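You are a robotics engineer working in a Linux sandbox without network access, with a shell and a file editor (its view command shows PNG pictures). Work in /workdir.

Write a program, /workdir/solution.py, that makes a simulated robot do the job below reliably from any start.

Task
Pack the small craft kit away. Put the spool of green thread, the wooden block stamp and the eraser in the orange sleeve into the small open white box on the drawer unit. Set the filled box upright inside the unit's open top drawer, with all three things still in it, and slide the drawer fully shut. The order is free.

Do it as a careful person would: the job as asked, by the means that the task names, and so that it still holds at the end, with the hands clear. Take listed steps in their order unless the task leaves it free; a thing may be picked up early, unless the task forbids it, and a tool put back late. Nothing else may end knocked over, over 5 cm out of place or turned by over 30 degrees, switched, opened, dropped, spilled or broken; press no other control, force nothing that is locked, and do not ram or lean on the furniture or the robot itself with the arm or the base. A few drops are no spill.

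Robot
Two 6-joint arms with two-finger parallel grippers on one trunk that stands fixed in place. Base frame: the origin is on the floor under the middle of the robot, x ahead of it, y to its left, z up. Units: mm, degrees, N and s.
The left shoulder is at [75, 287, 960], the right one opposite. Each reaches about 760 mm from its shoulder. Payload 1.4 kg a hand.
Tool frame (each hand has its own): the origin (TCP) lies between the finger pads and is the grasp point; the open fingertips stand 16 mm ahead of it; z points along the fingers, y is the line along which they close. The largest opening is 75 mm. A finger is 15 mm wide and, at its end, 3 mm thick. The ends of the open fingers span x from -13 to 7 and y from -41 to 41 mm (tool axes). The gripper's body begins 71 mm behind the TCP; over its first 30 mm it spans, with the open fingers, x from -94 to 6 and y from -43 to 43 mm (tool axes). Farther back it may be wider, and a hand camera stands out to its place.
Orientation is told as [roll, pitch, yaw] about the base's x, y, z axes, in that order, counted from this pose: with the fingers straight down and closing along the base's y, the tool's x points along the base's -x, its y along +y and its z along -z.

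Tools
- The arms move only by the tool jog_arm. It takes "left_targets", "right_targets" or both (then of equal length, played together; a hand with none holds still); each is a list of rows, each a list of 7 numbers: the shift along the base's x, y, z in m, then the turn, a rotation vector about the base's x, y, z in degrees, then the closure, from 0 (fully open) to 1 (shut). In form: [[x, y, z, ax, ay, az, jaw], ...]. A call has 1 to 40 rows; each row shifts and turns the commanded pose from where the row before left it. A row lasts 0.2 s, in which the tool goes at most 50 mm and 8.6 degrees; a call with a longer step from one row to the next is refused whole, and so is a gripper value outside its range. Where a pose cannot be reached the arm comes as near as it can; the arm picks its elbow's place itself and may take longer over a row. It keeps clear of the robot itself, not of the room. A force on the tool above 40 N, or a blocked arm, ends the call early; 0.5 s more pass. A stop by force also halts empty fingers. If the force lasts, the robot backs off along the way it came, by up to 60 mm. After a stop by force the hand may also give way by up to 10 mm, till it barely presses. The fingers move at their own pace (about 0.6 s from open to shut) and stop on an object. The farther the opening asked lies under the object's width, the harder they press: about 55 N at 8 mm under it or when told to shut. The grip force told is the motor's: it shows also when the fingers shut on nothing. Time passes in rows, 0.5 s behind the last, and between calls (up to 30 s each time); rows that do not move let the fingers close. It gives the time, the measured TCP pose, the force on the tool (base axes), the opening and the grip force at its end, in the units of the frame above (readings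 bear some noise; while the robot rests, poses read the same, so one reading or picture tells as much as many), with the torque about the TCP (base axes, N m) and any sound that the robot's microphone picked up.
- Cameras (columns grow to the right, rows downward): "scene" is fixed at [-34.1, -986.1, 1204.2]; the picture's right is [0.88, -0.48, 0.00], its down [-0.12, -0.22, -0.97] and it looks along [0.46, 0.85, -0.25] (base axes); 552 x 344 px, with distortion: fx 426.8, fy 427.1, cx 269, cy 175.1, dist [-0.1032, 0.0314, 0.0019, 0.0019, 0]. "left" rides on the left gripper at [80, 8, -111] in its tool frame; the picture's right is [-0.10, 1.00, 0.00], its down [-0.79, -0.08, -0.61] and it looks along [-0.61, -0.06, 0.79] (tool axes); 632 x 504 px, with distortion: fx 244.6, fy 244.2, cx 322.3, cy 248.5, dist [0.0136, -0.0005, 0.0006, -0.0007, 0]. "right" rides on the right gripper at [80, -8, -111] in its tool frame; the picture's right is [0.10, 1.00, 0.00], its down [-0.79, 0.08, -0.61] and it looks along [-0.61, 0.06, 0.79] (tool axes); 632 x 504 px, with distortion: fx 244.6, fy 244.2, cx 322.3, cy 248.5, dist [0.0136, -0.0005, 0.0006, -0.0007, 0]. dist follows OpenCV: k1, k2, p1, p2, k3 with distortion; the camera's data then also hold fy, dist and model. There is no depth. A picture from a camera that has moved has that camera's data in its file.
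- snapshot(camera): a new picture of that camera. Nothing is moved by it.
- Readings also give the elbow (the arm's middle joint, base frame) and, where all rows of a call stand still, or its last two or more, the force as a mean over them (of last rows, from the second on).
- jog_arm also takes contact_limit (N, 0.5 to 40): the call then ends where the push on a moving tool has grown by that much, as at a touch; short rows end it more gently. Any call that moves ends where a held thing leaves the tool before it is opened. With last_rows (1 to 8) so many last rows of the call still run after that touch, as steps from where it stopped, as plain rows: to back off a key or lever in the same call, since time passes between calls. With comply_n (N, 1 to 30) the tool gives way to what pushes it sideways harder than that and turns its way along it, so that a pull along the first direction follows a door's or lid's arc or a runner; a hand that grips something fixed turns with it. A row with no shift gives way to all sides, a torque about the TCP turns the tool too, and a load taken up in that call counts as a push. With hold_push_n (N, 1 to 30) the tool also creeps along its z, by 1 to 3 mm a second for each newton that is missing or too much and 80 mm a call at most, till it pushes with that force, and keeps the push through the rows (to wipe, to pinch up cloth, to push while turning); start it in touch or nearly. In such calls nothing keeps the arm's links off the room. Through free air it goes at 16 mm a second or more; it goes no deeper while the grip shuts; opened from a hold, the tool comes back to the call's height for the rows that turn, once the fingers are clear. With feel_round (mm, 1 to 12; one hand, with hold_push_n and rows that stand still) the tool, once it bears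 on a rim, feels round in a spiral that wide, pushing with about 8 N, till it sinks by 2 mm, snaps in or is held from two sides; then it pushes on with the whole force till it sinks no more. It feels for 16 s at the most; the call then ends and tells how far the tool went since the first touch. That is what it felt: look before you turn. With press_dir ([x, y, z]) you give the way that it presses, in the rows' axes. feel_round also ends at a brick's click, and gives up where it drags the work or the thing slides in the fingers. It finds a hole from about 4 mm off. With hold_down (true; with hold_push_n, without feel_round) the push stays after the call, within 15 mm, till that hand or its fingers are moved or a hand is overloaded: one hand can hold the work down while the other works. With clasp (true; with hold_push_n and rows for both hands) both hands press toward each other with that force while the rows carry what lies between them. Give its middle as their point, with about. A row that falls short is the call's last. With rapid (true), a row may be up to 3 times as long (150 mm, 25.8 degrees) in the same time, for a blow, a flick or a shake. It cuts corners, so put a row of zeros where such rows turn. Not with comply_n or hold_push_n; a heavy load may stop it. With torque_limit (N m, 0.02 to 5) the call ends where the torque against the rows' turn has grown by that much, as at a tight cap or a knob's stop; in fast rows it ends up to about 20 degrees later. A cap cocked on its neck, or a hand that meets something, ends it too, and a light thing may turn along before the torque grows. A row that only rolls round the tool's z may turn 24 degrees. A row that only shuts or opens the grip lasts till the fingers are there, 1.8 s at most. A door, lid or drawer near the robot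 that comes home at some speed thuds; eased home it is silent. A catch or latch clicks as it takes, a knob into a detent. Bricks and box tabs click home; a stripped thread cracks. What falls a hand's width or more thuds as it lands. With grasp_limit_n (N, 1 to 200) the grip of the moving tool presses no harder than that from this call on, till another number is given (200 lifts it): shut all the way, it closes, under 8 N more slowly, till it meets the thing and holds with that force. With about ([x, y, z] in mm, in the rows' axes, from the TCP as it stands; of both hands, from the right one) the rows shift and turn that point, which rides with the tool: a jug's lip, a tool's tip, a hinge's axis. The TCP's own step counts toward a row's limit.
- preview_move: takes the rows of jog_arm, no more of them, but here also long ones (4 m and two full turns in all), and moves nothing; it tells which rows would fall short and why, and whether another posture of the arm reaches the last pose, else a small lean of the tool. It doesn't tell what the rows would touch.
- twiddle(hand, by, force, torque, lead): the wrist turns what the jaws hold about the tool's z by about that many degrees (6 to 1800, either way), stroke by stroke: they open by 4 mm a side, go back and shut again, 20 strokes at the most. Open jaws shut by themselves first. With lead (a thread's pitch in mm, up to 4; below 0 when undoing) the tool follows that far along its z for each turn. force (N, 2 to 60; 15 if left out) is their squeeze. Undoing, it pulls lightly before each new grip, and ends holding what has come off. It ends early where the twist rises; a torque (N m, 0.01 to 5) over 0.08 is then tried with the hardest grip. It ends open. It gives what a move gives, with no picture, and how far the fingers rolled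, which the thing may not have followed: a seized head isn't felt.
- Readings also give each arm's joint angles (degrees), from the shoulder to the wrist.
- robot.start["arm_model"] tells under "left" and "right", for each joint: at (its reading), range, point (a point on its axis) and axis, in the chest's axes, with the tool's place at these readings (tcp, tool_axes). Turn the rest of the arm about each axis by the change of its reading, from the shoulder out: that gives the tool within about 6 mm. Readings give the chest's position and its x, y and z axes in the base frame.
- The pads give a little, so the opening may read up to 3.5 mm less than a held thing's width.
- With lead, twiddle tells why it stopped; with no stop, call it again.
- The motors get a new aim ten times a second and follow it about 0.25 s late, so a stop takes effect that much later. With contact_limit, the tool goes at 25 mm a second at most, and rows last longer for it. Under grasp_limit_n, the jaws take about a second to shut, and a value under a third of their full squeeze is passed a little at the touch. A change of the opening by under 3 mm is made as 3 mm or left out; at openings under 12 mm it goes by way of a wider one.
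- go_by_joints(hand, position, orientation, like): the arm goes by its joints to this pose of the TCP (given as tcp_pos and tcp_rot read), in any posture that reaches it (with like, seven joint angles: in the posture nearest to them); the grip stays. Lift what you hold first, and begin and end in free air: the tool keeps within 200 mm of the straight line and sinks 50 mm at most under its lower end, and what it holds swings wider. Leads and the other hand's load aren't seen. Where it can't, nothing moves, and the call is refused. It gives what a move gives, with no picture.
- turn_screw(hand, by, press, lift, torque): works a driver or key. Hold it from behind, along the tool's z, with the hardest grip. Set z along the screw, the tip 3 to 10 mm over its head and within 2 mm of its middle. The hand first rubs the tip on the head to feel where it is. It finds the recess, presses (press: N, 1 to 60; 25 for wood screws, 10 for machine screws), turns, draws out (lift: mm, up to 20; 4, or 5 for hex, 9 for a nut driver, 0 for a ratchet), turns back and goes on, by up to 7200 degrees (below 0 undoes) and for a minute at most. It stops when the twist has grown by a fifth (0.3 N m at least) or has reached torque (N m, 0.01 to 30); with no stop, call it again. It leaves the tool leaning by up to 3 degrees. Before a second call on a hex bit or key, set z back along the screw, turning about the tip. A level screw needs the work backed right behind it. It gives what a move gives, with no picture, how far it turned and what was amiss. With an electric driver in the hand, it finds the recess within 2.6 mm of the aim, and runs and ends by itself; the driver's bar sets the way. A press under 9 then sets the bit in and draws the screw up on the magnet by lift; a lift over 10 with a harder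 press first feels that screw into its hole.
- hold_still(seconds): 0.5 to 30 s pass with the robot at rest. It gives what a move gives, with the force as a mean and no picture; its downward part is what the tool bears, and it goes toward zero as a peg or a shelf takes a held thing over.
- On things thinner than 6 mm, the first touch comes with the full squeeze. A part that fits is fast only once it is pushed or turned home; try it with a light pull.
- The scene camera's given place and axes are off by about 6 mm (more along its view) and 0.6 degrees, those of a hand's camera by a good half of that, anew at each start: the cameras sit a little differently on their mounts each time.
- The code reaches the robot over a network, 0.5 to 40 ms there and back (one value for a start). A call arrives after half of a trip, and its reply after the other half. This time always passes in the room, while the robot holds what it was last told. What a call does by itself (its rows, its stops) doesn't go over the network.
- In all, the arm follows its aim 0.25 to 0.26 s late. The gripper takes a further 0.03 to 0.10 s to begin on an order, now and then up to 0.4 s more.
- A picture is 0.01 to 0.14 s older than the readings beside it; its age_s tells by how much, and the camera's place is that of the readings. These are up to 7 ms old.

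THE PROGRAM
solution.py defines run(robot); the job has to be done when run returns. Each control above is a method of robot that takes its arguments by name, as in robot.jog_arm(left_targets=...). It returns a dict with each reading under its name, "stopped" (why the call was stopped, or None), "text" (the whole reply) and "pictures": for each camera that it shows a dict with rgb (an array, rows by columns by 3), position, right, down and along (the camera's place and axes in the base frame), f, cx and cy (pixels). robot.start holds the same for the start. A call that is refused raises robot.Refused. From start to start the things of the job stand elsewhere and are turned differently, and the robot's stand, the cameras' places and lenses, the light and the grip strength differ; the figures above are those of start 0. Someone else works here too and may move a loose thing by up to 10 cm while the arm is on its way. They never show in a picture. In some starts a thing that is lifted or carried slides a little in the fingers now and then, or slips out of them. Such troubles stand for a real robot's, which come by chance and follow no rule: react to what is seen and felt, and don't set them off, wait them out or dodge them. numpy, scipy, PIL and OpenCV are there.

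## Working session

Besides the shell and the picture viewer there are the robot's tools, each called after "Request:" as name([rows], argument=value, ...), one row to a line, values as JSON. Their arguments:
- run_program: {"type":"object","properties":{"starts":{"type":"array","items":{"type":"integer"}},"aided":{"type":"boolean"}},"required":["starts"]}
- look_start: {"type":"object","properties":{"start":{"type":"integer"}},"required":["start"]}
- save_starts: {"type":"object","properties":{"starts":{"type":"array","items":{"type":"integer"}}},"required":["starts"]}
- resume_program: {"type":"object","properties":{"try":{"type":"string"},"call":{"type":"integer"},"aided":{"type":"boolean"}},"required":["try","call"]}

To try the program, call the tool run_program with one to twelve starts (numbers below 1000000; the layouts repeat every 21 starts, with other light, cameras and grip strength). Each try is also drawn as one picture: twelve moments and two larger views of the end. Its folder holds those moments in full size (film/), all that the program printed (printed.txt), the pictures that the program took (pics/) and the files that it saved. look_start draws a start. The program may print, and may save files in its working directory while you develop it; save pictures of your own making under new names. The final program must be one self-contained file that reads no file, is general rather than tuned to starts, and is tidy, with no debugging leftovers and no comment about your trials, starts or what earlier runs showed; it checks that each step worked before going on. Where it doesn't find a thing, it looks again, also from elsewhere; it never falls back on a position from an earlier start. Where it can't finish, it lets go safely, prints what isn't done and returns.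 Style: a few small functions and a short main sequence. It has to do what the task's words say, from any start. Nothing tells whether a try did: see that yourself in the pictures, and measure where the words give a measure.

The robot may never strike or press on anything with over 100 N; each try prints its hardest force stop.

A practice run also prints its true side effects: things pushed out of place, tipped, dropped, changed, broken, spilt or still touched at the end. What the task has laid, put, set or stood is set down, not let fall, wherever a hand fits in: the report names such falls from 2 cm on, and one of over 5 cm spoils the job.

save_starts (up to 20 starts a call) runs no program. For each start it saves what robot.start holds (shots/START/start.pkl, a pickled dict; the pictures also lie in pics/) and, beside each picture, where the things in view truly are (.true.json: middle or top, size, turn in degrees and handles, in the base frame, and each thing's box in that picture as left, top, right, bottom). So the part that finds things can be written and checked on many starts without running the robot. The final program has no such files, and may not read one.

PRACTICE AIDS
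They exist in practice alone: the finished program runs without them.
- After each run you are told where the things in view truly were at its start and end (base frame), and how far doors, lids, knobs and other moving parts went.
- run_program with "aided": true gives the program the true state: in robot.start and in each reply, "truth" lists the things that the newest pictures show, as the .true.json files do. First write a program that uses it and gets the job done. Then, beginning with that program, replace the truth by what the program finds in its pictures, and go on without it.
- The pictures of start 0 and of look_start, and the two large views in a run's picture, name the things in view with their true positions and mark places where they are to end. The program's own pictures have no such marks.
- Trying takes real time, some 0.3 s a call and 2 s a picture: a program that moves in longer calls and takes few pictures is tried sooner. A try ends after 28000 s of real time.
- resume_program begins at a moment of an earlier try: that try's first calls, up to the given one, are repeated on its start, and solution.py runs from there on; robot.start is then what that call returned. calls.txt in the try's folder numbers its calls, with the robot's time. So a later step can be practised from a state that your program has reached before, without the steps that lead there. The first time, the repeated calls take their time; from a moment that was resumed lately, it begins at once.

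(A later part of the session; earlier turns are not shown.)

```bash
cd /workdir && cat parts/p3*.py
```

```text
# ---------------------------------------------------------------- the arms

SAFE_HEIGHT = 62                     # all that travels stays this far above the unit's top
PINCH = np.array([-2, 0, 6])         # the middle of the pads, in the tool's frame
LENS = np.array([80, 0, -111])       # and about where the camera is
EMPTY = 1.2                          # fingers that shut farther than this hold nothing
SAG = 10                             # how far a soft arm may sink once it moves
WIDE_DOUBT = np.repeat([11, 3.3], 3)  # of a hand's pose by the readings alone
UPPER_ARM, FOREARM = 264, 252.2
FROM_WRIST = (44, 0, 166.3)          # to the TCP, in the tool's frame
LONGEST = 510                        # from shoulder to wrist, just short of a straight arm
JOINT_MIDDLE, JOINT_RANGE = np.array([(0, 0, 0, 13.8, 0, 0), (150, 115, 150, 86, 70, 114)])
PLAY = np.array([.17, .7, .25, .33, .33, .22])       # how far friction keeps each joint behind its aim
FINGER = np.array([(16, -5, 5, 3), (0, -19, 7, 5.5), (-14, -36, 7, 8.5), (-30, -56, 7, 15),
                   (-41, -94, 7, 20), (-55, -94, 7, 24), (-72, -94, 7, 23)])   # z, front, rear, thickness
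OUTLINE = [[(5, -41.2, 16.5), (7, -42.3, -4.1), (7, -52.2, -32.1), (7, -60.8, -52)],
           [(5, 40.5, 16.2), (7, 44.9, -14.5), (7, 57.7, -44.8), (7, 60.4, -52.8), (7, 60.6, -69.7)],
           [(-2, -37.8, 16), (-19, -38.3, 0), (-56, -42.8, -30.3)],
           [(-2, 37.7, 16), (-19, 37.9, 0), (-52, 41.2, -27.4)],
           [(7, -16, -75.6), (7, 1, -75.6)], [(7, 7, -65.5), (7, 24, -65.5)],
           [(7, -59.9, -65.3), (7, -37.9, -80.1)],
           [(7, 59.5, -72.9), (7, 42.9, -85.3)]]       # of the open left hand, as its camera sees it


def hand(heading, tilt, place=(0, 0, 0), roll=0):
    """A tool pose whose fingers lean by tilt from straight down toward the heading."""
    lean = turned(np.multiply.outer(tilt, (0, -1, 0)))
    turn = (level(yaw=heading)[..., :3, :3] @ lean @ level(yaw=roll)[..., :3, :3]) * (-1, 1, -1)
    return rigid(turn, place)


def finger_points(gap, side):
    z, front, rear, thick = FINGER.T
    edges = [np.c_[x, side * (gap / 2 + t), z] for x in (front, rear) for t in (0 * thick, thick)]
    return np.concatenate([np.linspace(a, b, int(np.linalg.norm(b - a) / 10) + 1, endpoint=False)
                           for edge in edges for a, b in zip(edge, edge[1:])])


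def hand_balls(gap, side):
    """Balls (x, y, z, radius) that cover the hand, its camera and the wrist."""
    fingers = np.r_[finger_points(gap, 1), finger_points(gap, -1)]
    body = [(x, y, -76, 8) for x in (-90, -44, 3) for y in (-43, -15, 15, 43)]
    camera = [(x, 8 * side + y, z, 5) for x, z in [(72, -117), (88, -105), (84, -133), (100, -121)]
              for y in (-13, 0, 13)] + [(x, 0, -115, 12) for x in (10, 30, 50)]
    wrist = [(-44, 0, -110, 36), (-44, 0, -166, 55), (-44, 0, -240, 55)]
    return np.r_[np.c_[fingers, 0 * fingers[:, 0]], body, camera, wrist]


class Arm:
    """One arm. Its poses are true ones: the readings put right by what the last picture showed."""

    def __init__(self, robot, name, base):
        self.robot, self.name, self.base = robot, name, base
        self.side = 1 if name == "left" else -1
        self.shoulder = np.array([60., 300 * self.side, 960])
        self.foot = moved(base, self.shoulder[None])[0]
        self.error_turn, self.error_shift, self.sighted_at = np.eye(3), np.zeros(3), None
        self.jaw, self.mount, self.lead, self.trail = 0., None, np.zeros(6), []
        self.load, self.grip, self.taken_at, self.clicked = None, None, None, False
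        self.take(robot.start)

    def take(self, reply):
        turn = Rotation.from_euler("xyz", reply[self.name + "_tcp_rot"], degrees=True).as_matrix()
        self.reading = rigid(turn * (-1, 1, -1), reply[self.name + "_tcp_pos"])
        self.gap = reply[self.name + "_finger_gap"]

    def wrist(self, reading):
        return reading[..., :3, 3] - reading[..., :3, :3] @ FROM_WRIST - self.shoulder

    def error(self, reading):
        swing = level(yaw=bearing(self.wrist(reading)))[..., :3, :3]
        return swing @ self.error_turn @ np.swapaxes(swing, -1, -2)

    @property
    def pose(self):
        turn = self.error(self.reading) @ self.reading[:3, :3]
        return self.base @ rigid(turn, self.reading[:3, 3] + self.error_shift)

    def correct(self, pose):
        pose = inverse(self.base) @ pose
        swing = level(yaw=bearing(self.wrist(self.reading)))[:3, :3]
        self.error_turn = swing.T @ pose[:3, :3] @ self.reading[:3, :3].T @ swing
        self.error_shift, self.sighted_at = pose[:3, 3] - self.reading[:3, 3], self.reading

    def doubt(self):
        """How far the pose may be off, which grows with the way gone since the last picture."""
        if self.sighted_at is None:
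            return WIDE_DOUBT
        step = step_between(self.sighted_at, self.reading)
        way = min(np.linalg.norm(step[:3]) / 400 + np.linalg.norm(step[3:]) / 90, 1)
        return np.repeat([1.7 + 3.3 * way, .4 + way], 3)

    def reading_for(self, pose):
        pose = inverse(self.base) @ pose
        turn = np.swapaxes(self.error(pose), -1, -2) @ pose[..., :3, :3]
        return rigid(turn, pose[..., :3, 3] - self.error_shift)

    def joints(self, reading):
        """The six joint angles at these readings, and the distance from shoulder to wrist."""
        wrist = self.wrist(reading)
        local = level(yaw=-bearing(wrist))[..., :3, :3] @ reading[..., :3, :3]
        pitch = np.arctan2(local[..., 0, 2], local[..., 2, 2]) % (2 * np.pi)
        out = np.hypot(wrist[..., 0], wrist[..., 1]) - 20 - 74 * np.sin(pitch)
        up = wrist[..., 2] - 74 * np.cos(pitch)
        length = np.hypot(out, up)
        bend = np.arccos(np.clip((length ** 2 - UPPER_ARM ** 2 - FOREARM ** 2) / (2 * UPPER_ARM * FOREARM), -1, 1))
        lift = np.arctan2(out, up) - np.arctan2(FOREARM * np.sin(bend), UPPER_ARM + FOREARM * np.cos(bend))
        roll = np.arctan2(local[..., 1, 0], local[..., 1, 1])
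        angles = [lift, bend, pitch - lift - bend, -np.arcsin(local[..., 1, 2].clip(-1, 1)), roll]
        return np.stack([bearing(wrist), *np.degrees(angles)], -1), length

    def reading_at(self, angles):
        pitches = np.cumsum(angles[1:4])
        swing = turned((0, 0, angles[0]))
        turn = swing @ turned((0, pitches[2], 0)) @ turned((angles[4], 0, 0)) @ turned((0, 0, angles[5]))
        out, up = np.sin(np.radians([pitches, pitches + 90])) @ (UPPER_ARM, FOREARM, 74)
        return rigid(turn, self.shoulder + swing @ (20 + out, 0, up) + turn @ FROM_WRIST)

    def slack(self, pose):
        """How far within the arm's reach the poses are, roughly in mm."""
        angles, length = self.joints(self.reading_for(pose))
        return np.minimum(LONGEST - length, 3 * (JOINT_RANGE - abs(angles - JOINT_MIDDLE)).min(-1))

    def within_reach(self, pose):
        """The reading for a pose, drawn in toward the shoulder if it is too far out."""
        reading = self.reading_for(pose)
        for _ in range(3):
            out = self.wrist(reading) * (1, 1, 0)
            reading[:3, 3] -= out / np.linalg.norm(out) * max(self.joints(reading)[1] - LONGEST - 2, 0)
        return reading

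    def balls(self, gap=None):
        balls = hand_balls(self.gap if gap is None else gap, self.side)
        return balls if self.load is None else np.r_[balls, thing_balls(self.load, self.grip)]

    def load_set_down(self):
        """The pose that the load would take on a level floor, where it swivels between the pads."""
        return squared(self.pose @ self.grip, moved(self.pose, PINCH[None])[0])

    def raised(self, pose, balls=None):
        balls = self.balls() if balls is None else balls
        lowest = (pose[..., 2, :3] @ balls[:, :3].T - balls[:, 3]).min(-1) + pose[..., 2, 3]
        return level(z=np.maximum(SAFE_HEIGHT + SAG * (self.load is not None) - lowest, 0)) @ pose

    def jog(self, rows, **options):
        """Play rows of shifts and turns. Tells why it stopped, if it did."""
        self.trail += list(rows)
        for first in range(0, len(rows), 40):
            part = [[*map(float, row[:3] / 1000), *map(float, row[3:]), self.jaw] for row in rows[first:first + 40]]
            reply = self.robot.jog_arm(**{self.name + "_targets": part}, **options)
            self.take(reply)
            self.clicked |= "click" in reply["text"]
            if reply["stopped"]:
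                return reply["stopped"]

    def follow(self, poses, pace=26, **options):
        """Move through poses, with each joint's aim led by its play in the way that it turns."""
        way = [self.reading]
        for reading in map(self.within_reach, poses):
            step = step_between(way[-1], reading)
            count = int(max(np.linalg.norm(step[:3]) / pace, np.linalg.norm(step[3:]) * 5 / pace)) + 1
            way += list(nudged(way[-1], np.linspace(0, step, count + 1)[1:]))
        angles, aims = self.joints(np.array(way))[0], []
        for now, turn in zip(angles, np.diff(angles, axis=0, prepend=angles[:1])):
            self.lead = np.clip(self.lead + 10 * turn, -PLAY, PLAY)
            aims.append(self.reading_at(now + self.lead))
        return self.jog([step_between(a, b) for a, b in zip(aims, aims[1:])], **options)

    def go(self, poses, pace=26):
        stopped = self.follow(poses, pace if self.load is None else min(pace, 22))
        if stopped:
            raise Trouble(f"the {self.name} arm stopped: {stopped}")

    def settle(self, pose, close=2, tries=3):
        """The soft joints miss their aim, so ask again for what is missing."""
        for _ in range(tries):
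            step = step_between(self.reading, self.within_reach(pose))
            if np.linalg.norm(step * (1, 1, .6, 1, 1, 1)) > close:
                self.go([pose], 12)

    def upright_way(self, pose):
        rise = pose[2, 3] - self.pose[2, 3]
        return [level(z=-rise * k) @ pose for k in np.linspace(1, 0, int(abs(rise) / 20) + 2)[1:]]

    def lower(self, pose, spare=8):
        """Go straight down to a pose, or to a touch within spare of it; from an earlier touch, go back."""
        self.trail, lead = [], self.lead
        for most_by_friction in (np.inf, 20, 10):
            if 3 < self.pose[2, 3] - pose[2, 3] < most_by_friction:
                self.go(self.upright_way(pose), 15)
        if self.pose[2, 3] - pose[2, 3] > spare:
            self.jog(-np.array(self.trail[::-1]))
            self.lead = lead
            raise Trouble(f"something is in the {self.name} hand's way")

    def touch_down(self, pose, spare):
        """Lower a load, then take back what was asked for in vain, lest the hand spring as it lets go."""
        start = self.reading
        self.lower(pose, spare)
        strain = sum(self.trail) - step_between(start, self.reading)
        if strain[2] < -15:
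            self.jog(np.tile(-strain / 4, (3, 1)))

    def rise(self):
        top = self.raised(self.pose)
        for _ in range(3):
            if top[2, 3] > self.pose[2, 3] + 12:
                self.go(self.upright_way(level(z=SAG) @ top), 20)

    def travel(self, pose, close=4):
        """Go above a pose at a safe height. The hand swings round by way of pointing outward."""
        self.rise()
        ends, headings = [self.pose, self.raised(pose)], []
        for end in ends:
            outward = bearing(end[:3, 3] - self.foot)
            headings.append(wrapped(bearing(end[:3, 2] - end[:3, 0]) - outward))
            headings[-1] += wrapped(outward - bearing(self.base[:3, 0]))
        first, last = (rigid(level(yaw=-h)[:3, :3] @ e[:3, :3], e[:3, 3]) for e, h in zip(ends, headings))
        step, swing = step_between(first, last), headings[1] - headings[0]
        count = int(max(np.linalg.norm(step[:3]) / 20, (np.linalg.norm(step[3:]) + abs(swing)) / 4)) + 1
        way = [self.raised(nudged(nudged(first, step * k), (0, 0, 0, 0, 0, headings[0] + swing * k)))
               for k in np.linspace(0, 1, count + 1)[1:]]
        self.go([level(z=SAG) @ between for between in way[:-1]] + way[-1:])
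        self.settle(ends[1], close, 2)

    def park(self):
        x, y, _ = self.reading[:3, 3]
        if x > 420 or y * self.side < 240:
            self.travel(self.base @ hand(0, 0, (290, 280 * self.side, 1016)), 30)

    def open(self, gap):
        jaw = float(1 - min(gap, 75) / 75)
        if jaw != self.jaw:
            self.jaw = jaw
            self.jog(np.zeros((3, 6)))

    def rest(self):
        self.take(self.robot.hold_still(seconds=.5))

    def snapshot(self):
        """A picture taken at rest, with the hand masked out. The first one tells how the camera sits."""
        self.rest()
        picture = Picture(self.robot.snapshot(camera=self.name)["pictures"][self.name])
        if self.mount is None:
            self.mount = self.find_mount(picture)
        mask = np.zeros(picture.free.shape, np.uint8)
        palm = np.array(grid((-94, 7), (-47, 47), (-66, -95))).T
        fingers = [finger_points(self.gap, s) for s in (1, -1)]
        for part in [palm] + [f[keep] for f in fingers for keep in (f[:, 2] >= -14, f[:, 2] <= -14)]:
            picture.cover(mask, moved(inverse(self.mount), part))
        picture.free = cv2.dilate(mask, np.ones((7, 7))) == 0
        return picture

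    def find_mount(self, picture):
        outline = Body("hand", Shape(2.5), np.eye(4))
        for line in OUTLINE:
            line = np.array(line) * (1, self.side, 1)
            for a, b in zip(line, line[1:]):
                outline.shape.line(a, b, (1, 0, 0))

        def score(mounts, reach):
            return picture.edge_match(outline.shape.edges, inverse(mounts), np.eye(4), [], reach)[0].sum(1)

        doubt = np.array([4, 2.5, 4, .3, .3, .3])
        told = inverse(self.reading) @ picture.told
        tries = np.array([climb(score, told, doubt, (9, 7, 5, 4, 3, 2, 2, 1.5, 1.5)) for _ in range(3)])
        poses = [tries[score(tries, 1.2).argmax()], outline.pose]
        return refine(picture, np.eye(4), [outline], poses, poses, [doubt / 2, 0 * doubt])[0]


def thing_balls(thing, pose):
    x, y, z = thing.size / 2
    underside = np.array(grid(np.arange(12 - x, x - 8, 18), np.arange(12 - y, y - 8, 18), [-z])).T
    points = moved(pose, np.r_[thing.shape.edges[::3, :3], underside])
    return np.c_[points, 0 * points[:, 0]]
```

```bash
cd /workdir && cat parts/p4*.py
```

```text
# ---------------------------------------------------------------- what is where

def pick_best(score, poses, doubt, reaches, count):
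    """Climb from the best few poses that lie apart, and return the best result."""
    value = np.concatenate([score(poses[k:k + 3000], reaches[0]) for k in range(0, len(poses), 3000)])
    found = []
    while len(found) < count and np.isfinite(value.max()):
        start = poses[value.argmax()]
        found.append(climb(score, start, doubt, reaches, 150))
        apart = np.linalg.norm(poses[:, :3, 3] - start[:3, 3], axis=1) / doubt[0]
        value[apart + np.linalg.norm(poses[:, :3, 0] - start[:3, 0], axis=1) * 57 / doubt[5] < 4] = -np.inf
    return found[score(np.array(found), reaches[-1]).argmax()]


class Kit:
    """The unit, its drawer, the four things and the arms, kept up to date by pictures."""

    def __init__(self, robot):
        self.robot = robot
        self.unit, self.drawer = Body("unit", make_unit(), np.eye(4)), Body("drawer", make_drawer())
        flat, on_side = (0, 0, 0), (90, 0, 0)
        self.box = Body("box", make_box(), None, BLUISH, [flat])
        self.stamp = Body("stamp", make_stamp(), None, WOOD, [flat, on_side, (180, 0, 0)])
        self.eraser = Body("eraser", make_eraser(), None, ORANGE, [flat, on_side])
        self.spool = Body("spool", make_spool(), None, GREEN, [flat, on_side])
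        self.items = [self.stamp, self.eraser, self.spool]
        self.things = [self.box] + self.items
        self.arms, self.room, self.busy = [], [], None
        self.tried, self.fallen = [], []    # the grasps made so far, and what slipped from the fingers

    def find_unit(self):
        """Search a scene picture for the unit and its open drawer. Tells whether they were found."""
        picture = Picture(self.robot.snapshot(camera="scene")["pictures"]["scene"])
        unit, drawer = self.unit.shape, self.drawer.shape

        def score(poses, reach, stride=1):
            total = 0
            for shape, at in (unit, poses), (drawer, poses @ self.drawer.pose):
                match, seen, _ = picture.edge_match(shape.edges[::stride], at, picture.told, [], reach)
                total = total + (match - .15 * seen).sum(1)
            return total

        self.drawer.pose = level(-240)
        x, y, yaw = grid(np.arange(330, 720, 14), np.arange(-500, 550, 14), np.arange(-60, 61, 5))
        poses = level(x, y, TOP_HEIGHT, yaw)
        rough = np.concatenate([score(poses[k:k + 3000], 3.5, 6) for k in range(0, len(poses), 3000)])
        likely = poses[np.argsort(-rough)[:400]]
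        pose = pick_best(score, likely, (12, 12, 8, .4, .4, 3), (4, 3, 3, 2, 2, 1.5, 1.2, 1), 5)
        if score(pose[None], 1)[0] < 65:
            return False
        base = inverse(level(*pose[:2, 3], TOP_HEIGHT, bearing(pose[:3, 0])))
        self.arms = [Arm(self.robot, name, base) for name in ("left", "right")]
        self.room = [Body("robot", Shape(1, [(-200, -430, 0), (164, 430, 922)]), base),
                     Body("desk and wall", Shape(1, [(-300, -900, -780), (600, -215, -15)],
                                                 [(-300, -900, -780), (600, -275, 120)],
                                                 [(-400, 400, -780), (600, 900, 900)]), np.eye(4))]
        eye = inverse(pose) @ picture.told
        self.drawer.pose = level(-self.find_opening(picture, eye, np.arange(150, 340, 2)))
        self.read_things(picture, eye, self.things)
        return True

    def find_opening(self, picture, eye, openings):
        screens = screens_of(self.drawer, [self.unit])
        match, seen, _ = picture.edge_match(self.drawer.shape.edges, level(-openings), eye, screens, 1.5)
        across = self.drawer.shape.edges[:, 3] == 0
        value = (match - .3 * seen)[:, across].sum(1) + 8 * (abs(openings + self.drawer.pose[0, 3]) < 10)
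        return openings[value.argmax()]

    def placed(self, *without):
        return [b for b in [self.unit, self.drawer] + self.things if b.pose is not None and b not in without]

    def near_arm(self, body):
        place = np.zeros(2) if body.pose is None else body.pose[:2, 3]
        return min(self.arms, key=lambda arm: np.hypot(*(arm.foot[:2] - place)))

    def loose(self):
        return [item for item in self.items if item.pose is not None and item.inside is None]

    def missing(self):
        return [thing.name for thing in self.things if thing.pose is None]

    def stowed(self):
        return self.box.bottom() < DRAWER_FLOOR + 10

    def with_contents(self, thing):
        return [thing] + (self.packed() if thing is self.box else [])

    def packed(self):
        return [item for item in self.items if item.inside is not None]

    def shift(self, thing, pose):
        """Believe a thing to be at a new pose, or None for unknown; what is in the box goes with it."""
        thing.pose, thing.inside = pose, None
        thing.facing = thing.facing if pose is None else pose[:3, 0]
        if thing is not self.box and pose is not None and self.box.pose is not None:
            inside = inverse(self.box.pose) @ pose
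            if (abs(inside[:3, 3]) < (60, 45, 22)).all():
                inside[2, 3] = max(inside[2, 3], BOX_FLOOR - BOX_RIM / 2 + thing.height(inside) / 2)
                thing.inside = inside
        for item in self.packed():
            item.pose = None if self.box.pose is None else self.box.pose @ item.inside

    def quality(self, picture, eye, thing, pose, screens):
        """How well edges and colours agree with a pose (0 to 1), and what share of it is in view."""
        match, seen, facing = picture.edge_match(thing.shape.edges, pose[None], eye, screens, 1.5)
        colour, shown, _ = picture.colour_match(thing.shape.spots, pose[None], eye, screens)
        edges, kinds = match.sum() / (seen.sum() + 3), thing.shape.spots[:, 6]
        parts = [colour[0, shown[0] & (kinds == kind)] for kind in (GREEN, ORANGE, WOOD)]
        colour = min([(part.sum() + 1) / (len(part) + 2) for part in parts if len(part) > 2], default=edges - .1)
        return edges, colour, seen.sum() / max(facing.sum(), 1)

    def search(self, picture, eye, thing, score):
        """Try the thing wherever its colour shows on the top, in the drawer or in the box."""
        floors = [(level(210), 205, 190), (self.drawer.pose @ level(200, 0, DRAWER_FLOOR), 172, 152)]
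        if thing is not self.box and self.box.pose is not None:
            layers = [(self.box.pose @ level(z=z - 19.5), 56, 41) for z in (0, 12, 27)]
            floors = layers + floors if thing.inside is None else layers
        rays, poses = picture.rays(thing.colour) @ eye[:3, :3].T, []
        for floor, length, width in floors:
            for rest in thing.rests:
                span = (floor[2, 3] + rest[2, 3] - eye[2, 3]) / rays[:, 2]
                points = moved(inverse(floor), (eye[:3, 3] + rays * span[:, None])[span > 0])
                points = points[(abs(points[:, :2]) < (length, width)).all(1)]
                if len(points) >= 3 and eye[2, 3] > floor[2, 3] + 2 * rest[2, 3] + 15:
                    count = min(40 * len(points), 1500 if rest is thing.rests[0] else 600)
                    x, y = (points[RNG.integers(len(points), size=count), :2] + RNG.normal(0, 4, (count, 2))).T
                    poses.append(floor @ level(x, y, 0, RNG.uniform(0, 360, count)) @ rest)
        if poses:
            spread = thing.size.max() / 9
            pose = pick_best(score, np.concatenate(poses), (spread, spread, 0, 0, 0, 15), (4, 3, 2, 2, 1.5, 1.5), 3)
            for floor, length, width in floors:
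                if (abs((inverse(floor) @ pose)[:3, 3]) < (length, width, 30)).all():
                    return self.fit(thing, score, pose)

    def fit(self, thing, score, pose):
        """The best pose near this one. The eraser's sleeve looks the same end for end, so both are tried."""
        starts = [pose] + [pose @ level(-23, yaw=180)] * (thing is self.eraser and thing.inside is None)
        poses = np.array([climb(score, start, (4, 4, 0, 0, 0, 4), (4, 3, 2, 1.5, 1.5), 120) for start in starts])
        return poses[(score(poses, 1.5) - 4 * np.arange(len(poses))).argmax()]

    def read_thing(self, picture, eye, thing):
        """Check a thing where it is believed to be; unless it clearly is there, look for it."""
        screens = screens_of(thing, self.placed(*self.with_contents(thing)))
        pose, (edges, colour, share), thing.seen = thing.pose, (0, 0, 1), 0

        def score(poses, reach):
            usual = poses[:, 2, 2] > .9
            return picture.score(thing.shape, poses, eye, screens, reach) * np.where(usual, 1, .85)

        if pose is not None:
            _, first_colour, first_share = self.quality(picture, eye, thing, pose, screens)
            if first_share < .25 or (thing.inside is not None and eye[2, 3] < self.box.bottom() + BOX_RIM + 25):
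                return
            pose = self.fit(thing, score, pose)
            edges, colour, share = self.quality(picture, eye, thing, pose, screens)
            thing.seen = share * (min(edges, colour) > .42 and edges + colour > 1.05 and share > .25)
        if (min(edges, colour) < .6 or thing.doubt == ROUGH) and (share > .5 or not thing.seen):
            other = self.search(picture, eye, thing, score)
            if other is not None and (pose is None or np.diff(score(np.array([pose, other]), 1.5))[0] > 4):
                new_edges, new_colour, new_share = self.quality(picture, eye, thing, other, screens)
                if min(new_edges, new_colour) > .52 and new_share > (.65 if thing is self.box else .45):
                    pose, thing.seen, thing.doubt = other, new_share, ROUGH
        if thing.seen:
            if thing is not self.eraser and pose[:3, 0] @ thing.facing < 0:
                pose = nudged(pose, (0, 0, 0, 0, 0, 180))
            self.shift(thing, pose)
        elif thing.pose is not None and first_share > .5 and max(first_colour, colour) < .3:
            if eye[2, 3] > thing.bottom() + thing.height() and (thing.inside is None or edges < .45):
                self.shift(thing, None)

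    def read_things(self, picture, eye, things):
        x, y = grid(np.arange(10, 420, 15), np.arange(-175, 176, 15))
        white = np.r_[np.c_[x, y, 0 * x], moved(self.drawer.pose, np.c_[x / 2 + 30, y * .8, 0 * x + DRAWER_FLOOR])]
        for blocks, pose in screens_of(self.room[0], self.placed()):
            white = white[~hidden(moved(inverse(pose), white)[None], (inverse(pose) @ eye)[None, :3, 3], blocks)[0]]
        picture.balance(moved(inverse(eye), white))
        for thing in things:
            self.read_thing(picture, eye, thing)

    def locate_hand(self, picture, arm, bodies):
        """The tool's pose at which the edges of the resting bodies fall on those of the picture."""
        tool, edges = arm.pose, []
        for body in bodies:
            seen = picture.view(body.shape.edges, body.pose[None], tool @ arm.mount, screens_of(body, bodies))[3]
            part = body.shape.edges[seen[0]][::1 if body.colour is None else 2]
            ways = (part[:, 3:12].reshape(-1, 3) @ body.pose[:3, :3].T).reshape(-1, 9)
            edges.append(np.c_[moved(body.pose, part[:, :3]), ways, part[:, 12]])

        def score(tools, reach, chance=.3):
            match, seen, _ = picture.edge_match(np.concatenate(edges), inverse(tools @ arm.mount), np.eye(4), [], reach)
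            return (match - chance * seen).sum(1)

        doubt = arm.doubt()
        tries = [climb(score, tool, doubt, (6, 5, 4, 3, 2, 2, 1.5, 1.5), 300) for _ in range(2)]
        if arm.sighted_at is None or score(np.array(tries), 1.5, .5).max() < 0:
            wide = [climb(score, tool, WIDE_DOUBT, (12, 10, 8, 6, 5, 4, 3, 3, 2, 2, 1.5, 1.5), 300) for _ in range(4)]
            if score(np.array(wide), 1.5).max() > score(np.array(tries), 1.5).max() + 10:
                tries, doubt = wide, WIDE_DOUBT
        return tries[score(np.array(tries), 1.5).argmax()], doubt

    def read_grip(self, picture, arm):
        """Find how the load lies in the fingers, and mask it out."""
        thing = arm.load
        screens = screens_of(thing, []) + [(body.shape.blocks, inverse(arm.pose) @ body.pose)
                                           for body in self.placed(*self.with_contents(thing))]
        from_pads = level(*-PINCH) @ arm.grip

        def score(pads, reach):
            return picture.score(thing.shape, pads @ from_pads, arm.mount, screens, reach)

        swivels = rigid(turned(np.outer((0, 20, -20, 40, -40), (0, 1, 0))), PINCH)
        held = climb(score, swivels[0], (1.3, 1.3, 1.3, 1.5, 1, 1.5), (4, 3, 2, 2, 1.5, 1.2), 200)
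        slid = [climb(score, start, (4, 2, 4, 2.5, 7, 2.5), (6, 5, 4, 3, 2, 2, 1.5, 1.5, 1.2), 200)
                for start in swivels]
        scores = score(np.array([held] + slid), 1.5)
        grip = (slid[scores[1:].argmax()] if scores.max() > 1.3 * scores[0] + 8 else held) @ from_pads
        edges, colour, share = self.quality(picture, arm.mount, thing, grip, screens)
        thing.seen = min(edges, colour) > .4 and share > .2
        if thing.seen:
            arm.grip = grip
        mask = np.zeros(picture.free.shape, np.uint8)
        picture.cover(mask, moved(inverse(arm.mount) @ arm.grip, thing.shape.edges[:, :3]))
        picture.free &= cv2.dilate(mask, np.ones((5, 5))) == 0

    def look(self, arm):
        """Take a picture with this hand, and put its pose and all that is in view right."""
        picture, carried = arm.snapshot(), []
        if arm.load is not None:
            carried = self.with_contents(arm.load)
            picture.balance(np.zeros((0, 3)))
            self.read_grip(picture, arm)
        priors = {body: body.pose for body in self.placed(*carried)}
        insides = {item: item.inside for item in self.packed()}
        tool, doubt = self.locate_hand(picture, arm, [b for b in priors if b.colour is None or b.doubt < ROUGH])
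        if carried:
            self.shift(arm.load, tool @ arm.grip)
        resting = [thing for thing in self.things if thing not in carried]
        self.read_things(picture, tool @ arm.mount, resting)
        if self.box.seen:
            priors.update({item: self.box.pose @ insides[item] for item in self.packed() if item in insides})
        seen = [thing for thing in resting if thing.seen]
        bodies = [self.unit, self.drawer] + seen
        expected = [priors[t] if t.doubt < ROUGH and t in priors else t.pose for t in seen]
        tool, _, self.drawer.pose, *poses = refine(
            picture, arm.mount, bodies, [tool] + [body.pose for body in bodies],
            [arm.pose, self.unit.pose, self.drawer.pose] + expected,
            [doubt, np.zeros(6), np.eye(6)[0]] + [t.doubt * np.array([1, 1, 0, 0, 0, 1]) for t in seen])
        arm.correct(tool)
        for thing, pose in zip(seen, poses):
            self.shift(thing, pose)
            if (thing.seen > .6 and thing in priors) or thing.doubt < ROUGH:
                thing.doubt = 2.5
        if carried:
            self.shift(arm.load, arm.pose @ arm.grip)
        return picture
```

```bash
cd /workdir && cat parts/p1*.py parts/p2*.py
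```

```text
"""Pack the craft kit: fill the box, set it in the drawer and shut the drawer.

Lengths are in mm, angles in degrees, poses are 4 x 4 matrices. Unless said otherwise they
are in the frame of the drawer unit: origin in the middle of the top's front edge, x into
the unit, z up. The arm's readings are too rough to grasp by, so each picture of a hand's
camera is matched with the edges of the unit and of the things, which tells where the hand is.
"""
from collections import namedtuple

import cv2
import numpy as np
from scipy.ndimage import map_coordinates
from scipy.optimize import least_squares
from scipy.spatial.transform import Rotation

RNG = np.random.default_rng(0)
UP = (0, 0, 1)
GREEN, ORANGE, WOOD, BLUISH, PALE = range(5)
TOP_HEIGHT = 780                     # of the unit's top above the floor of the room
DRAWER_FLOOR, BOX_FLOOR, BOX_RIM = -131, 3, 45
ROUGH = 8                            # the doubt of a thing's pose until a hand's camera has seen it well


class Trouble(Exception):
    """A step did not work."""


# ---------------------------------------------------------------- poses and shapes

def rigid(turn, shift):
    """Poses from rotation matrices and shifts, which are broadcast against each other."""
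    turn, shift = np.asarray(turn, float), np.asarray(shift, float)
    out = np.zeros(np.broadcast_shapes(turn.shape[:-2], shift.shape[:-1]) + (4, 4))
    out[..., :3, :3], out[..., :3, 3], out[..., 3, 3] = turn, shift, 1
    return out


def turned(vector):
    vector = np.asarray(vector, float)
    turn = Rotation.from_rotvec(vector.reshape(-1, 3), degrees=True)
    return turn.as_matrix().reshape(vector.shape + (3,))


def level(x=0, y=0, z=0, yaw=0):
    x, y, z, yaw = np.broadcast_arrays(x, y, z, yaw)
    return rigid(turned(yaw[..., None] * np.array(UP)), np.stack([x, y, z], -1))


def nudged(pose, step):
    """The pose shifted by step[:3] and turned about its own origin by step[3:]."""
    step = np.asarray(step, float)
    return rigid(turned(step[..., 3:]) @ pose[..., :3, :3], pose[..., :3, 3] + step[..., :3])


def turn_about(pivot, vector):
    return rigid(turned(vector), pivot) @ level(*-pivot)


def squared(pose, pivot):
    """The pose without its lean: the axis that is nearest to upright is made so."""
    up = np.argmax(abs(pose[2, :3]))
    lean = np.cross(pose[:3, up] * np.sign(pose[2, up]), UP)
    return turn_about(pivot, np.degrees(lean) / np.sinc(np.arcsin(np.linalg.norm(lean)) / np.pi)) @ pose


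def inverse(pose):
    back = np.swapaxes(pose[..., :3, :3], -1, -2)
    return rigid(back, -(back @ pose[..., :3, 3:])[..., 0])


def moved(pose, points):
    return points @ np.swapaxes(pose[..., :3, :3], -1, -2) + pose[..., None, :3, 3]


def bearing(way):
    return np.degrees(np.arctan2(way[..., 1], way[..., 0]))


def wrapped(angle):
    return (angle + 180) % 360 - 180


def step_between(a, b):
    turn = Rotation.from_matrix(b[:3, :3] @ a[:3, :3].T).as_rotvec(degrees=True)
    return np.r_[b[:3, 3] - a[:3, 3], turn]


def grid(*axes):
    return [a.ravel() for a in np.meshgrid(*axes, indexing="ij")]


def rounded(length, width, radius=0, centre=0):
    """The corners of a rectangle's outline, anticlockwise."""
    corners = []
    for k, (sx, sy) in enumerate([(1, 1), (-1, 1), (-1, -1), (1, -1)]):
        for a in np.radians(90 * k + np.array([11, 34, 56, 79] if radius else [0])):
            corners.append([centre + sx * (length / 2 - radius) + radius * np.cos(a),
                            sy * (width / 2 - radius) + radius * np.sin(a)])
    return np.array(corners)


class Shape:
    """A rigid body's edges, coloured spots and solid blocks, in its own frame."""

    def __init__(self, step, *blocks):
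        self.step, self.blocks = step, np.array(blocks, float).reshape(-1, 2, 3)
        self.edges = np.zeros((0, 13))      # point, direction, two face normals, smooth
        self.spots = np.zeros((0, 7))       # point, normal, colour

    def along(self, a, b):
        count = max(1, round(np.linalg.norm(np.subtract(b, a)) / self.step))
        return np.linspace(a, b, 2 * count + 1)[1::2]

    def line(self, a, b, face=UP, other=None, smooth=False):
        way = np.subtract(b, a) / np.linalg.norm(np.subtract(b, a))
        other = face if other is None else other
        self.edges = np.r_[self.edges, [[*p, *way, *face, *other, smooth] for p in self.along(a, b)]]

    def paint(self, points, face, colour):
        self.spots = np.r_[self.spots, [[*p, *face, colour] for p in points]]

    def prism(self, outline, low, high, colour, ends=(1, 1)):
        """Upright walls round an outline; ends tells whether the lower and upper face are bare."""
        sides = np.roll(outline, -1, 0) - outline
        faces = np.cross(np.c_[sides, 0 * sides[:, 0]], UP) / np.hypot(*sides.T)[:, None]
        for k, (a, b) in enumerate(zip(outline, outline + sides)):
            self.line([*a, low], [*b, low], faces[k], (0, 0, -ends[0]))
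            self.line([*a, high], [*b, high], faces[k], (0, 0, ends[1]))
            self.line([*a, low], [*a, high], faces[k], faces[k - 1], faces[k] @ faces[k - 1] > .7)
            for z in self.along([low], [high])[::2, 0]:
                self.paint(self.along([*a, z], [*b, z])[::2], faces[k], colour)

    def lid(self, outline, z, colour, up=1):
        points = [[*(outline.mean(0) * (1 - k) + c * k), z] for k in (.4, .8)
                  for c in (outline + np.roll(outline, 1, 0)) / 2]
        self.paint(points + [[*(outline.mean(0) * .2 + c * .8), z] for c in outline[::2]], (0, 0, up), colour)


def make_unit():
    unit = Shape(12, [(0, -200, -780), (420, 200, 0)])
    for s in (1, -1):
        unit.line((0, 200.5 * s, 0), (420, 200.5 * s, 0), UP, (0, s, 0))
        unit.line((0, 181.5 * s, 0), (420, 181.5 * s, 0))
        unit.line((0, 200 * s, 0), (0, 200 * s, -120), (-1, 0, 0), (0, s, 0))
    unit.line((-.5, -200, 0), (-.5, 200, 0), UP, (-1, 0, 0))
    unit.line((420, -200, 0), (420, 200, 0))
    unit.line((0, -182, -19), (0, 182, -19), (-1, 0, 0))
    return unit


def make_drawer():
    """The drawer as it stands when shut: front, handle, walls and floor."""
    drawer = Shape(12, [(0, -180, -140), (19, 180, -22)], [(-45, -70, -90), (0, 70, -72)],
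                   [(0, 160, -140), (380, 166, -50)], [(0, -166, -140), (380, -160, -50)],
                   [(0, -166, -140), (380, 166, DRAWER_FLOOR)])
    for s in (1, -1):
        drawer.line((19, 161.5 * s, -50), (330, 161.5 * s, -50))
        drawer.line((19, 161 * s, -130), (330, 161 * s, -130), (0, -s, 0))
        drawer.line((0, 178 * s, -22), (0, 178 * s, -130), (-1, 0, 0), (0, s, 0))
    for x in (0, 15.5):
        drawer.line((x, -178, -22), (x, 178, -22))
    drawer.line((19, -160, -130), (19, 160, -130), (1, 0, 0))
    return drawer


def make_box():
    box = Shape(7, [(62, -50, -22.5), (65, 50, 22.5)], [(-65, -50, -22.5), (-62, 50, 22.5)],
                [(-65, 47, -22.5), (65, 50, 22.5)], [(-65, -50, -22.5), (65, -47, 22.5)],
                [(-65, -50, -22.5), (65, 50, -19.5)])
    box.prism(rounded(128, 98.5, 10), -22.5, 22.5, BLUISH)
    outside = box.edges
    box.prism(rounded(124, 94, 8)[::-1], -19.5, 22.5, BLUISH)
    box.edges = outside
    box.lid(rounded(124, 94, 30), -19.5, BLUISH)
    return box


def make_eraser():
    eraser = Shape(4, [(-31, -11, -6), (31, 11, 6)])
    for outline, colour in (rounded(38, 22.4, 0, -11.5), ORANGE), (rounded(23, 22, 0, 19), PALE):
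        eraser.prism(outline, -6, 5.7, colour)
        eraser.lid(outline, 5.7, colour)
        eraser.lid(outline, -6, colour, -1)
    eraser.spots = eraser.spots[abs(eraser.spots[:, 3]) < .5]
    eraser.edges = eraser.edges[(abs(eraser.edges[:, 0] - 7.5) > .1) | (eraser.edges[:, 6] > -.5)]
    return eraser


def make_stamp():
    stamp = Shape(4, [(-27, -16, -13.5), (27, 16, 13.5)])
    stamp.prism(rounded(53.5, 31.5), -11, 13.5, WOOD)
    stamp.lid(rounded(54, 32), 13.5, WOOD)
    return stamp


def make_spool():
    spool = Shape(4, [(-14, -14, -21.5), (14, 14, 21.5)])
    spool.prism(rounded(26, 26, 13), -14, 14, GREEN, (0, 0))
    spool.edges = spool.edges[spool.edges[:, 5] != 0]
    for s in (1, -1):
        spool.prism(rounded(28, 28, 14), 19.8 * s - 1.4, 19.8 * s + 1.4, WOOD, (s < 0, s > 0))
    spool.spots = spool.spots[spool.spots[:, 6] == GREEN]
    for s in (1, -1):
        spool.lid(rounded(28, 28, 14)[::3], 21.5 * s, WOOD, s)
    return spool


class Body:
    """A shape and where it is believed to be. A loose one has a colour and ways to rest."""

    def __init__(self, name, shape, pose=None, colour=None, rests=()):
        self.name, self.shape, self.pose, self.colour = name, shape, pose, colour
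        self.size = np.ptp(shape.blocks.reshape(-1, 3), axis=0) if len(shape.blocks) else None
        self.rests = [rigid(turned(r), (0, 0, abs(turned(r)[2]) @ self.size / 2)) for r in rests]
        self.doubt = ROUGH                  # how far the pose may be off
        self.inside = None                  # an item's pose in the box's frame, once it is in there
        self.seen = 0                       # what share of it the last picture showed there
        self.facing = np.zeros(3)           # its x axis when last known, which tells its like ends apart

    def height(self, pose=None):
        return abs((self.pose if pose is None else pose)[..., 2, :3]) @ self.size

    def bottom(self):
        return self.pose[2, 3] - self.height() / 2


# ---------------------------------------------------------------- seeing

TONES = np.float32([[1 / 3, 1 / 3, 1 / 3], [.5, 0, -.5], [-.25, .5, -.25]]).T     # light, warm, green
COMMON = np.array([.5, .5, .5, .5, 1])       # for each colour, the match that tells nothing
TELLING = np.array([1, 1, 1, .3, .6])        # and how much it counts against an edge


def ramp(value, low, high):
    return np.clip((value - low) / (high - low), 0, 1)


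def hidden(points, eye, blocks):
    """Whether blocks stand between points (poses, n, 3) and the eye (poses, 3)."""
    points = np.ascontiguousarray(np.moveaxis(points, -1, 0), np.float32)
    way = 1 / (np.float32(eye.T[..., None]) - points + np.float32(1.3e-3))
    out = np.zeros(way.shape[1:], bool)
    for low, high in np.float32(blocks[..., None, None]):
        a, b = (low + 1 - points) * way, (high - 1 - points) * way
        enter, leave = np.minimum(a, b).max(0), np.maximum(a, b).min(0)
        out |= (enter < leave) & (leave > 0) & (enter < 1)
    return out


class Picture:
    """A picture's thin edges by direction and its colour classes, to match shapes with."""

    def __init__(self, data):
        self.data = data
        self.told = rigid(np.array([data["right"], data["down"], data["along"]]).T, data["position"])
        rgb = cv2.GaussianBlur(np.asarray(data["rgb"], np.float32), (0, 0), .7)
        self.tones = np.log(rgb + 10) @ TONES
        self.free = np.ones(rgb.shape[:2], bool)
        self.find_edges(1.7 * np.log(rgb + 100) @ TONES)
        self.balance(np.zeros((0, 3)))

    def find_edges(self, tones):
        dx, dy = (cv2.Sobel(tones, -1, k, 1 - k, scale=1 / 8) for k in (1, 0))
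        ky, kx = np.mgrid[-6:7, -6:7]
        ways = [(np.float32(np.cos(a)), np.float32(np.sin(a))) for a in np.arange(12) * np.pi / 12]
        slopes = []
        for c, s in ways:
            kernel = np.exp(-2 * (kx * c + ky * s) ** 2 - .1 * (ky * c - kx * s) ** 2)
            slope = cv2.filter2D(dx * c + dy * s, -1, kernel / kernel.sum())
            slopes.append(np.sqrt(np.einsum("ijk,ijk->ij", slope, slope)))
        self.slopes = np.array(slopes)
        floor, best = 2.2 * np.median(self.slopes[:, ::4, ::4]) + .001, self.slopes.max(0)
        y, x = np.indices(best.shape, np.float32)
        edges = []
        for (c, s), slope in zip(ways, slopes):
            a, b, far_a, far_b = (cv2.remap(slope, x + t * c, y + t * s, 1) for t in (1, -1, 2.5, -2.5))
            edges.append((slope >= np.maximum(a, b)) & (slope > .9 * best)
                         & (slope > 1.25 * np.minimum(far_a, far_b) + floor))
        self.to_edge = np.array([cv2.distanceTransform(np.uint8(~e), cv2.DIST_L2, 5) for e in edges])

    def balance(self, white):
        """Classify the colours, taking the points white (camera frame) to be neutral."""
        x, y, seen = self.cells(white)
        sample = self.tones[y[seen], x[seen]] if seen.sum() > 40 else self.tones[self.tones[..., 0] > 4.4]
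        neutral = np.median(sample, 0) if len(sample) else np.array([5, 0, 0])
        light, warm, green = np.moveaxis(self.tones - np.float32(neutral), -1, 0)
        self.colours = np.array([
            ramp(green - warm / 4, .035, .065) * ramp(warm, -.12, -.06),
            ramp(warm - 4 * green, .22, .3),
            ramp(warm - green, .025, .055) * ramp(warm - 4 * green, .29, .22),
            ramp(warm - green, -.006, -.02) * ramp(green, .05, .03) * ramp(light, -1.7, -1.4),
            ramp(abs(warm), .15, .08) * ramp(light, -1.6, -1.2)])

    def pixels(self, points):
        data = self.data
        k1, k2, p1, p2 = data["dist"][:4]
        depth = np.maximum(points[..., 2], 1)
        x, y = points[..., 0] / depth, points[..., 1] / depth
        r2 = np.minimum(x * x + y * y, 4)
        gain = 1 + k1 * r2 + k2 * r2 * r2 + 2 * p1 * y + 2 * p2 * x
        return data["f"] * (x * gain + p2 * r2) + data["cx"], data["fy"] * (y * gain + p1 * r2) + data["cy"]

    def rays(self, colour):
        """The lines of sight to the pixels of a colour, in the camera's frame."""
        y, x = np.nonzero((self.colours[colour] > .6) & self.free)
        keep = RNG.permutation(len(x))[:20000]
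        data = self.data
        flat = np.c_[(x[keep] - data["cx"]) / data["f"], (y[keep] - data["cy"]) / data["fy"]]
        return np.c_[flat / (1 + data["dist"][0] * (flat ** 2).sum(1))[:, None], np.ones(len(flat))]

    def cover(self, mask, points):
        corners = np.transpose(self.pixels(points[points[:, 2] > 10])).clip(-2000, 2000)
        if len(corners):
            cv2.fillConvexPoly(mask, cv2.convexHull(np.int32(corners + .5)), 1)

    def cells(self, points):
        rows, columns = self.free.shape
        x, y = self.pixels(points)
        seen = (points[..., 2] > 15) & (x > 2) & (x < columns - 3) & (y > 2) & (y < rows - 3)
        x, y = (np.where(seen, v + .5, 0).astype(int) for v in (x, y))
        return x, y, seen & self.free[y, x]

    def view(self, marks, poses, eye, screens):
        """Where a shape's edges or spots lie in the picture at these poses, and whether they show."""
        relative = inverse(eye) @ poses
        points = moved(relative, marks[:, :3])
        x, y, seen = self.cells(points)
        own_eye = inverse(relative)[:, :3, 3]
        faces, least = [marks[:, 6:9], marks[:, 9:12]], 0
        if marks.shape[1] == 7:
            faces, least = [marks[:, 3:6]], .25 * np.linalg.norm(own_eye, axis=1)[:, None]
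        facing = sum(own_eye @ f.T > (marks[:, :3] * f).sum(1) + least for f in faces)
        facing = (facing == 1) | ((facing == 2) & (marks[:, -1] == 0))
        seen &= facing
        for blocks, pose in screens:
            frame = np.eye(4)[None] if pose is None else inverse(pose) @ poses
            seen &= ~hidden(moved(frame, marks[:, :3]), moved(frame, own_eye[:, None])[:, 0], blocks)
        return points, x, y, seen, facing

    @staticmethod
    def normals(edges, points, turn):
        """The edges' normals in the picture, as angles and as twelfths, and how fully they show."""
        way = edges[:, 3:6] @ np.swapaxes(turn, -1, -2)
        flat = way[..., :2] * points[..., 2:] - points[..., :2] * way[..., 2:]
        angle = np.arctan2(flat[..., 0], -flat[..., 1])
        broadside = np.hypot(flat[..., 0], flat[..., 1]) / np.maximum(points[..., 2], 1)
        return angle, np.rint(angle * 12 / np.pi).astype(int) % 12, np.minimum(1.6 * broadside, 1)

    def edge_match(self, edges, poses, eye, screens, reach):
        points, x, y, seen, facing = self.view(edges, poses, eye, screens)
        _, way, weight = self.normals(edges, points, (inverse(eye) @ poses)[:, :3, :3])
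        return np.exp(-.5 * (self.to_edge[way, y, x] / reach) ** 2) * seen * weight, seen * weight, facing * weight

    def colour_match(self, spots, poses, eye, screens):
        _, x, y, seen, facing = self.view(spots, poses, eye, screens)
        return self.colours[spots[:, 6].astype(int), y, x] * seen, seen, facing

    def score(self, shape, poses, eye, screens, reach):
        match, seen, _ = self.edge_match(shape.edges, poses, eye, screens, reach)
        colour, shown, _ = self.colour_match(shape.spots, poses, eye, screens)
        kinds = shape.spots[:, 6].astype(int)
        return (match - .3 * seen).sum(1) + (colour - COMMON[kinds] * shown) @ TELLING[kinds]

    def pairs(self, edges, pose, eye, screens, reach):
        """Edge points that have an edge of the picture near them, with that edge's line."""
        points, _, _, seen, _ = self.view(edges, pose[None], eye, screens)
        edges, points = edges[seen[0]], points[seen]
        angle, way, _ = self.normals(edges, points, (inverse(eye) @ pose)[:3, :3])
        (x, y), c, s = self.pixels(points), np.cos(angle), np.sin(angle)
        steps = np.arange(-reach, reach + .01, .25)[:, None]
        where = [way + 0 * steps, y + steps * s, x + steps * c]
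        on_edge = map_coordinates(self.to_edge, where, order=1, cval=9) < 1.2
        slope = map_coordinates(self.slopes, where, order=1) * on_edge * np.exp(-(steps / 6) ** 2)
        weight = slope ** 2 * (abs(steps - steps[slope.argmax(0), 0]) <= 1)
        offset = (weight * steps).sum(0) / (weight.sum(0) + 1e-12)
        return np.c_[edges[:, :3], c, s, x * c + y * s + offset][slope.max(0, initial=0) > 0]


def climb(score, pose, doubt, reaches, count=250):
    """The best scoring pose near this one, by drawing ever nearer round the best of each round."""
    mean, spread = np.zeros(6), np.eye(6)
    for reach in reaches:
        steps = RNG.multivariate_normal(mean, spread, count)
        value = score(nudged(pose, steps * doubt), reach) - (steps ** 2 * (np.array(doubt) > 0)).sum(1)
        best = steps[np.argsort(-value)[:count // 12]]
        mean, spread = best.mean(0), 1.6 * np.cov(best.T) + 4e-4 * np.eye(6)
    return nudged(pose, mean * doubt)


def screens_of(body, bodies):
    """What may hide parts of a body: its own blocks, if it is hollow, and the other bodies."""
    own = [(body.shape.blocks, None)] if len(body.shape.blocks) > 1 else []
    return own + [(b.shape.blocks, b.pose) for b in bodies if b is not body]


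def refine(picture, mount, bodies, poses, priors, doubts):
    """Fit the poses of the tool and of the bodies together to the edges, each held by its prior."""
    doubts = np.array(doubts, float)
    free = doubts > 0
    steps = np.array([step_between(prior, pose) for prior, pose in zip(priors, poses)]) / np.where(free, doubts, 1)

    def posed(values):
        steps[free] = values
        return nudged(np.array(priors), steps * doubts)

    def misfit(values):
        tool, *places = posed(values)
        out = [values]
        for place, pair in zip(inverse(tool @ mount) @ places, pairs):
            x, y = picture.pixels(moved(place, pair[:, :3]))
            out.append(np.arctan(x * pair[:, 3] + y * pair[:, 4] - pair[:, 5]) * .6)
        return np.concatenate(out)

    screens = [screens_of(body, bodies) for body in bodies]
    for reach in (3, 2, 2):
        pairs = [picture.pairs(body.shape.edges, pose, poses[0] @ mount, screen, reach)
                 for body, pose, screen in zip(bodies, poses[1:], screens)]
        poses = posed(least_squares(misfit, steps[free], max_nfev=8).x)
    return poses
```

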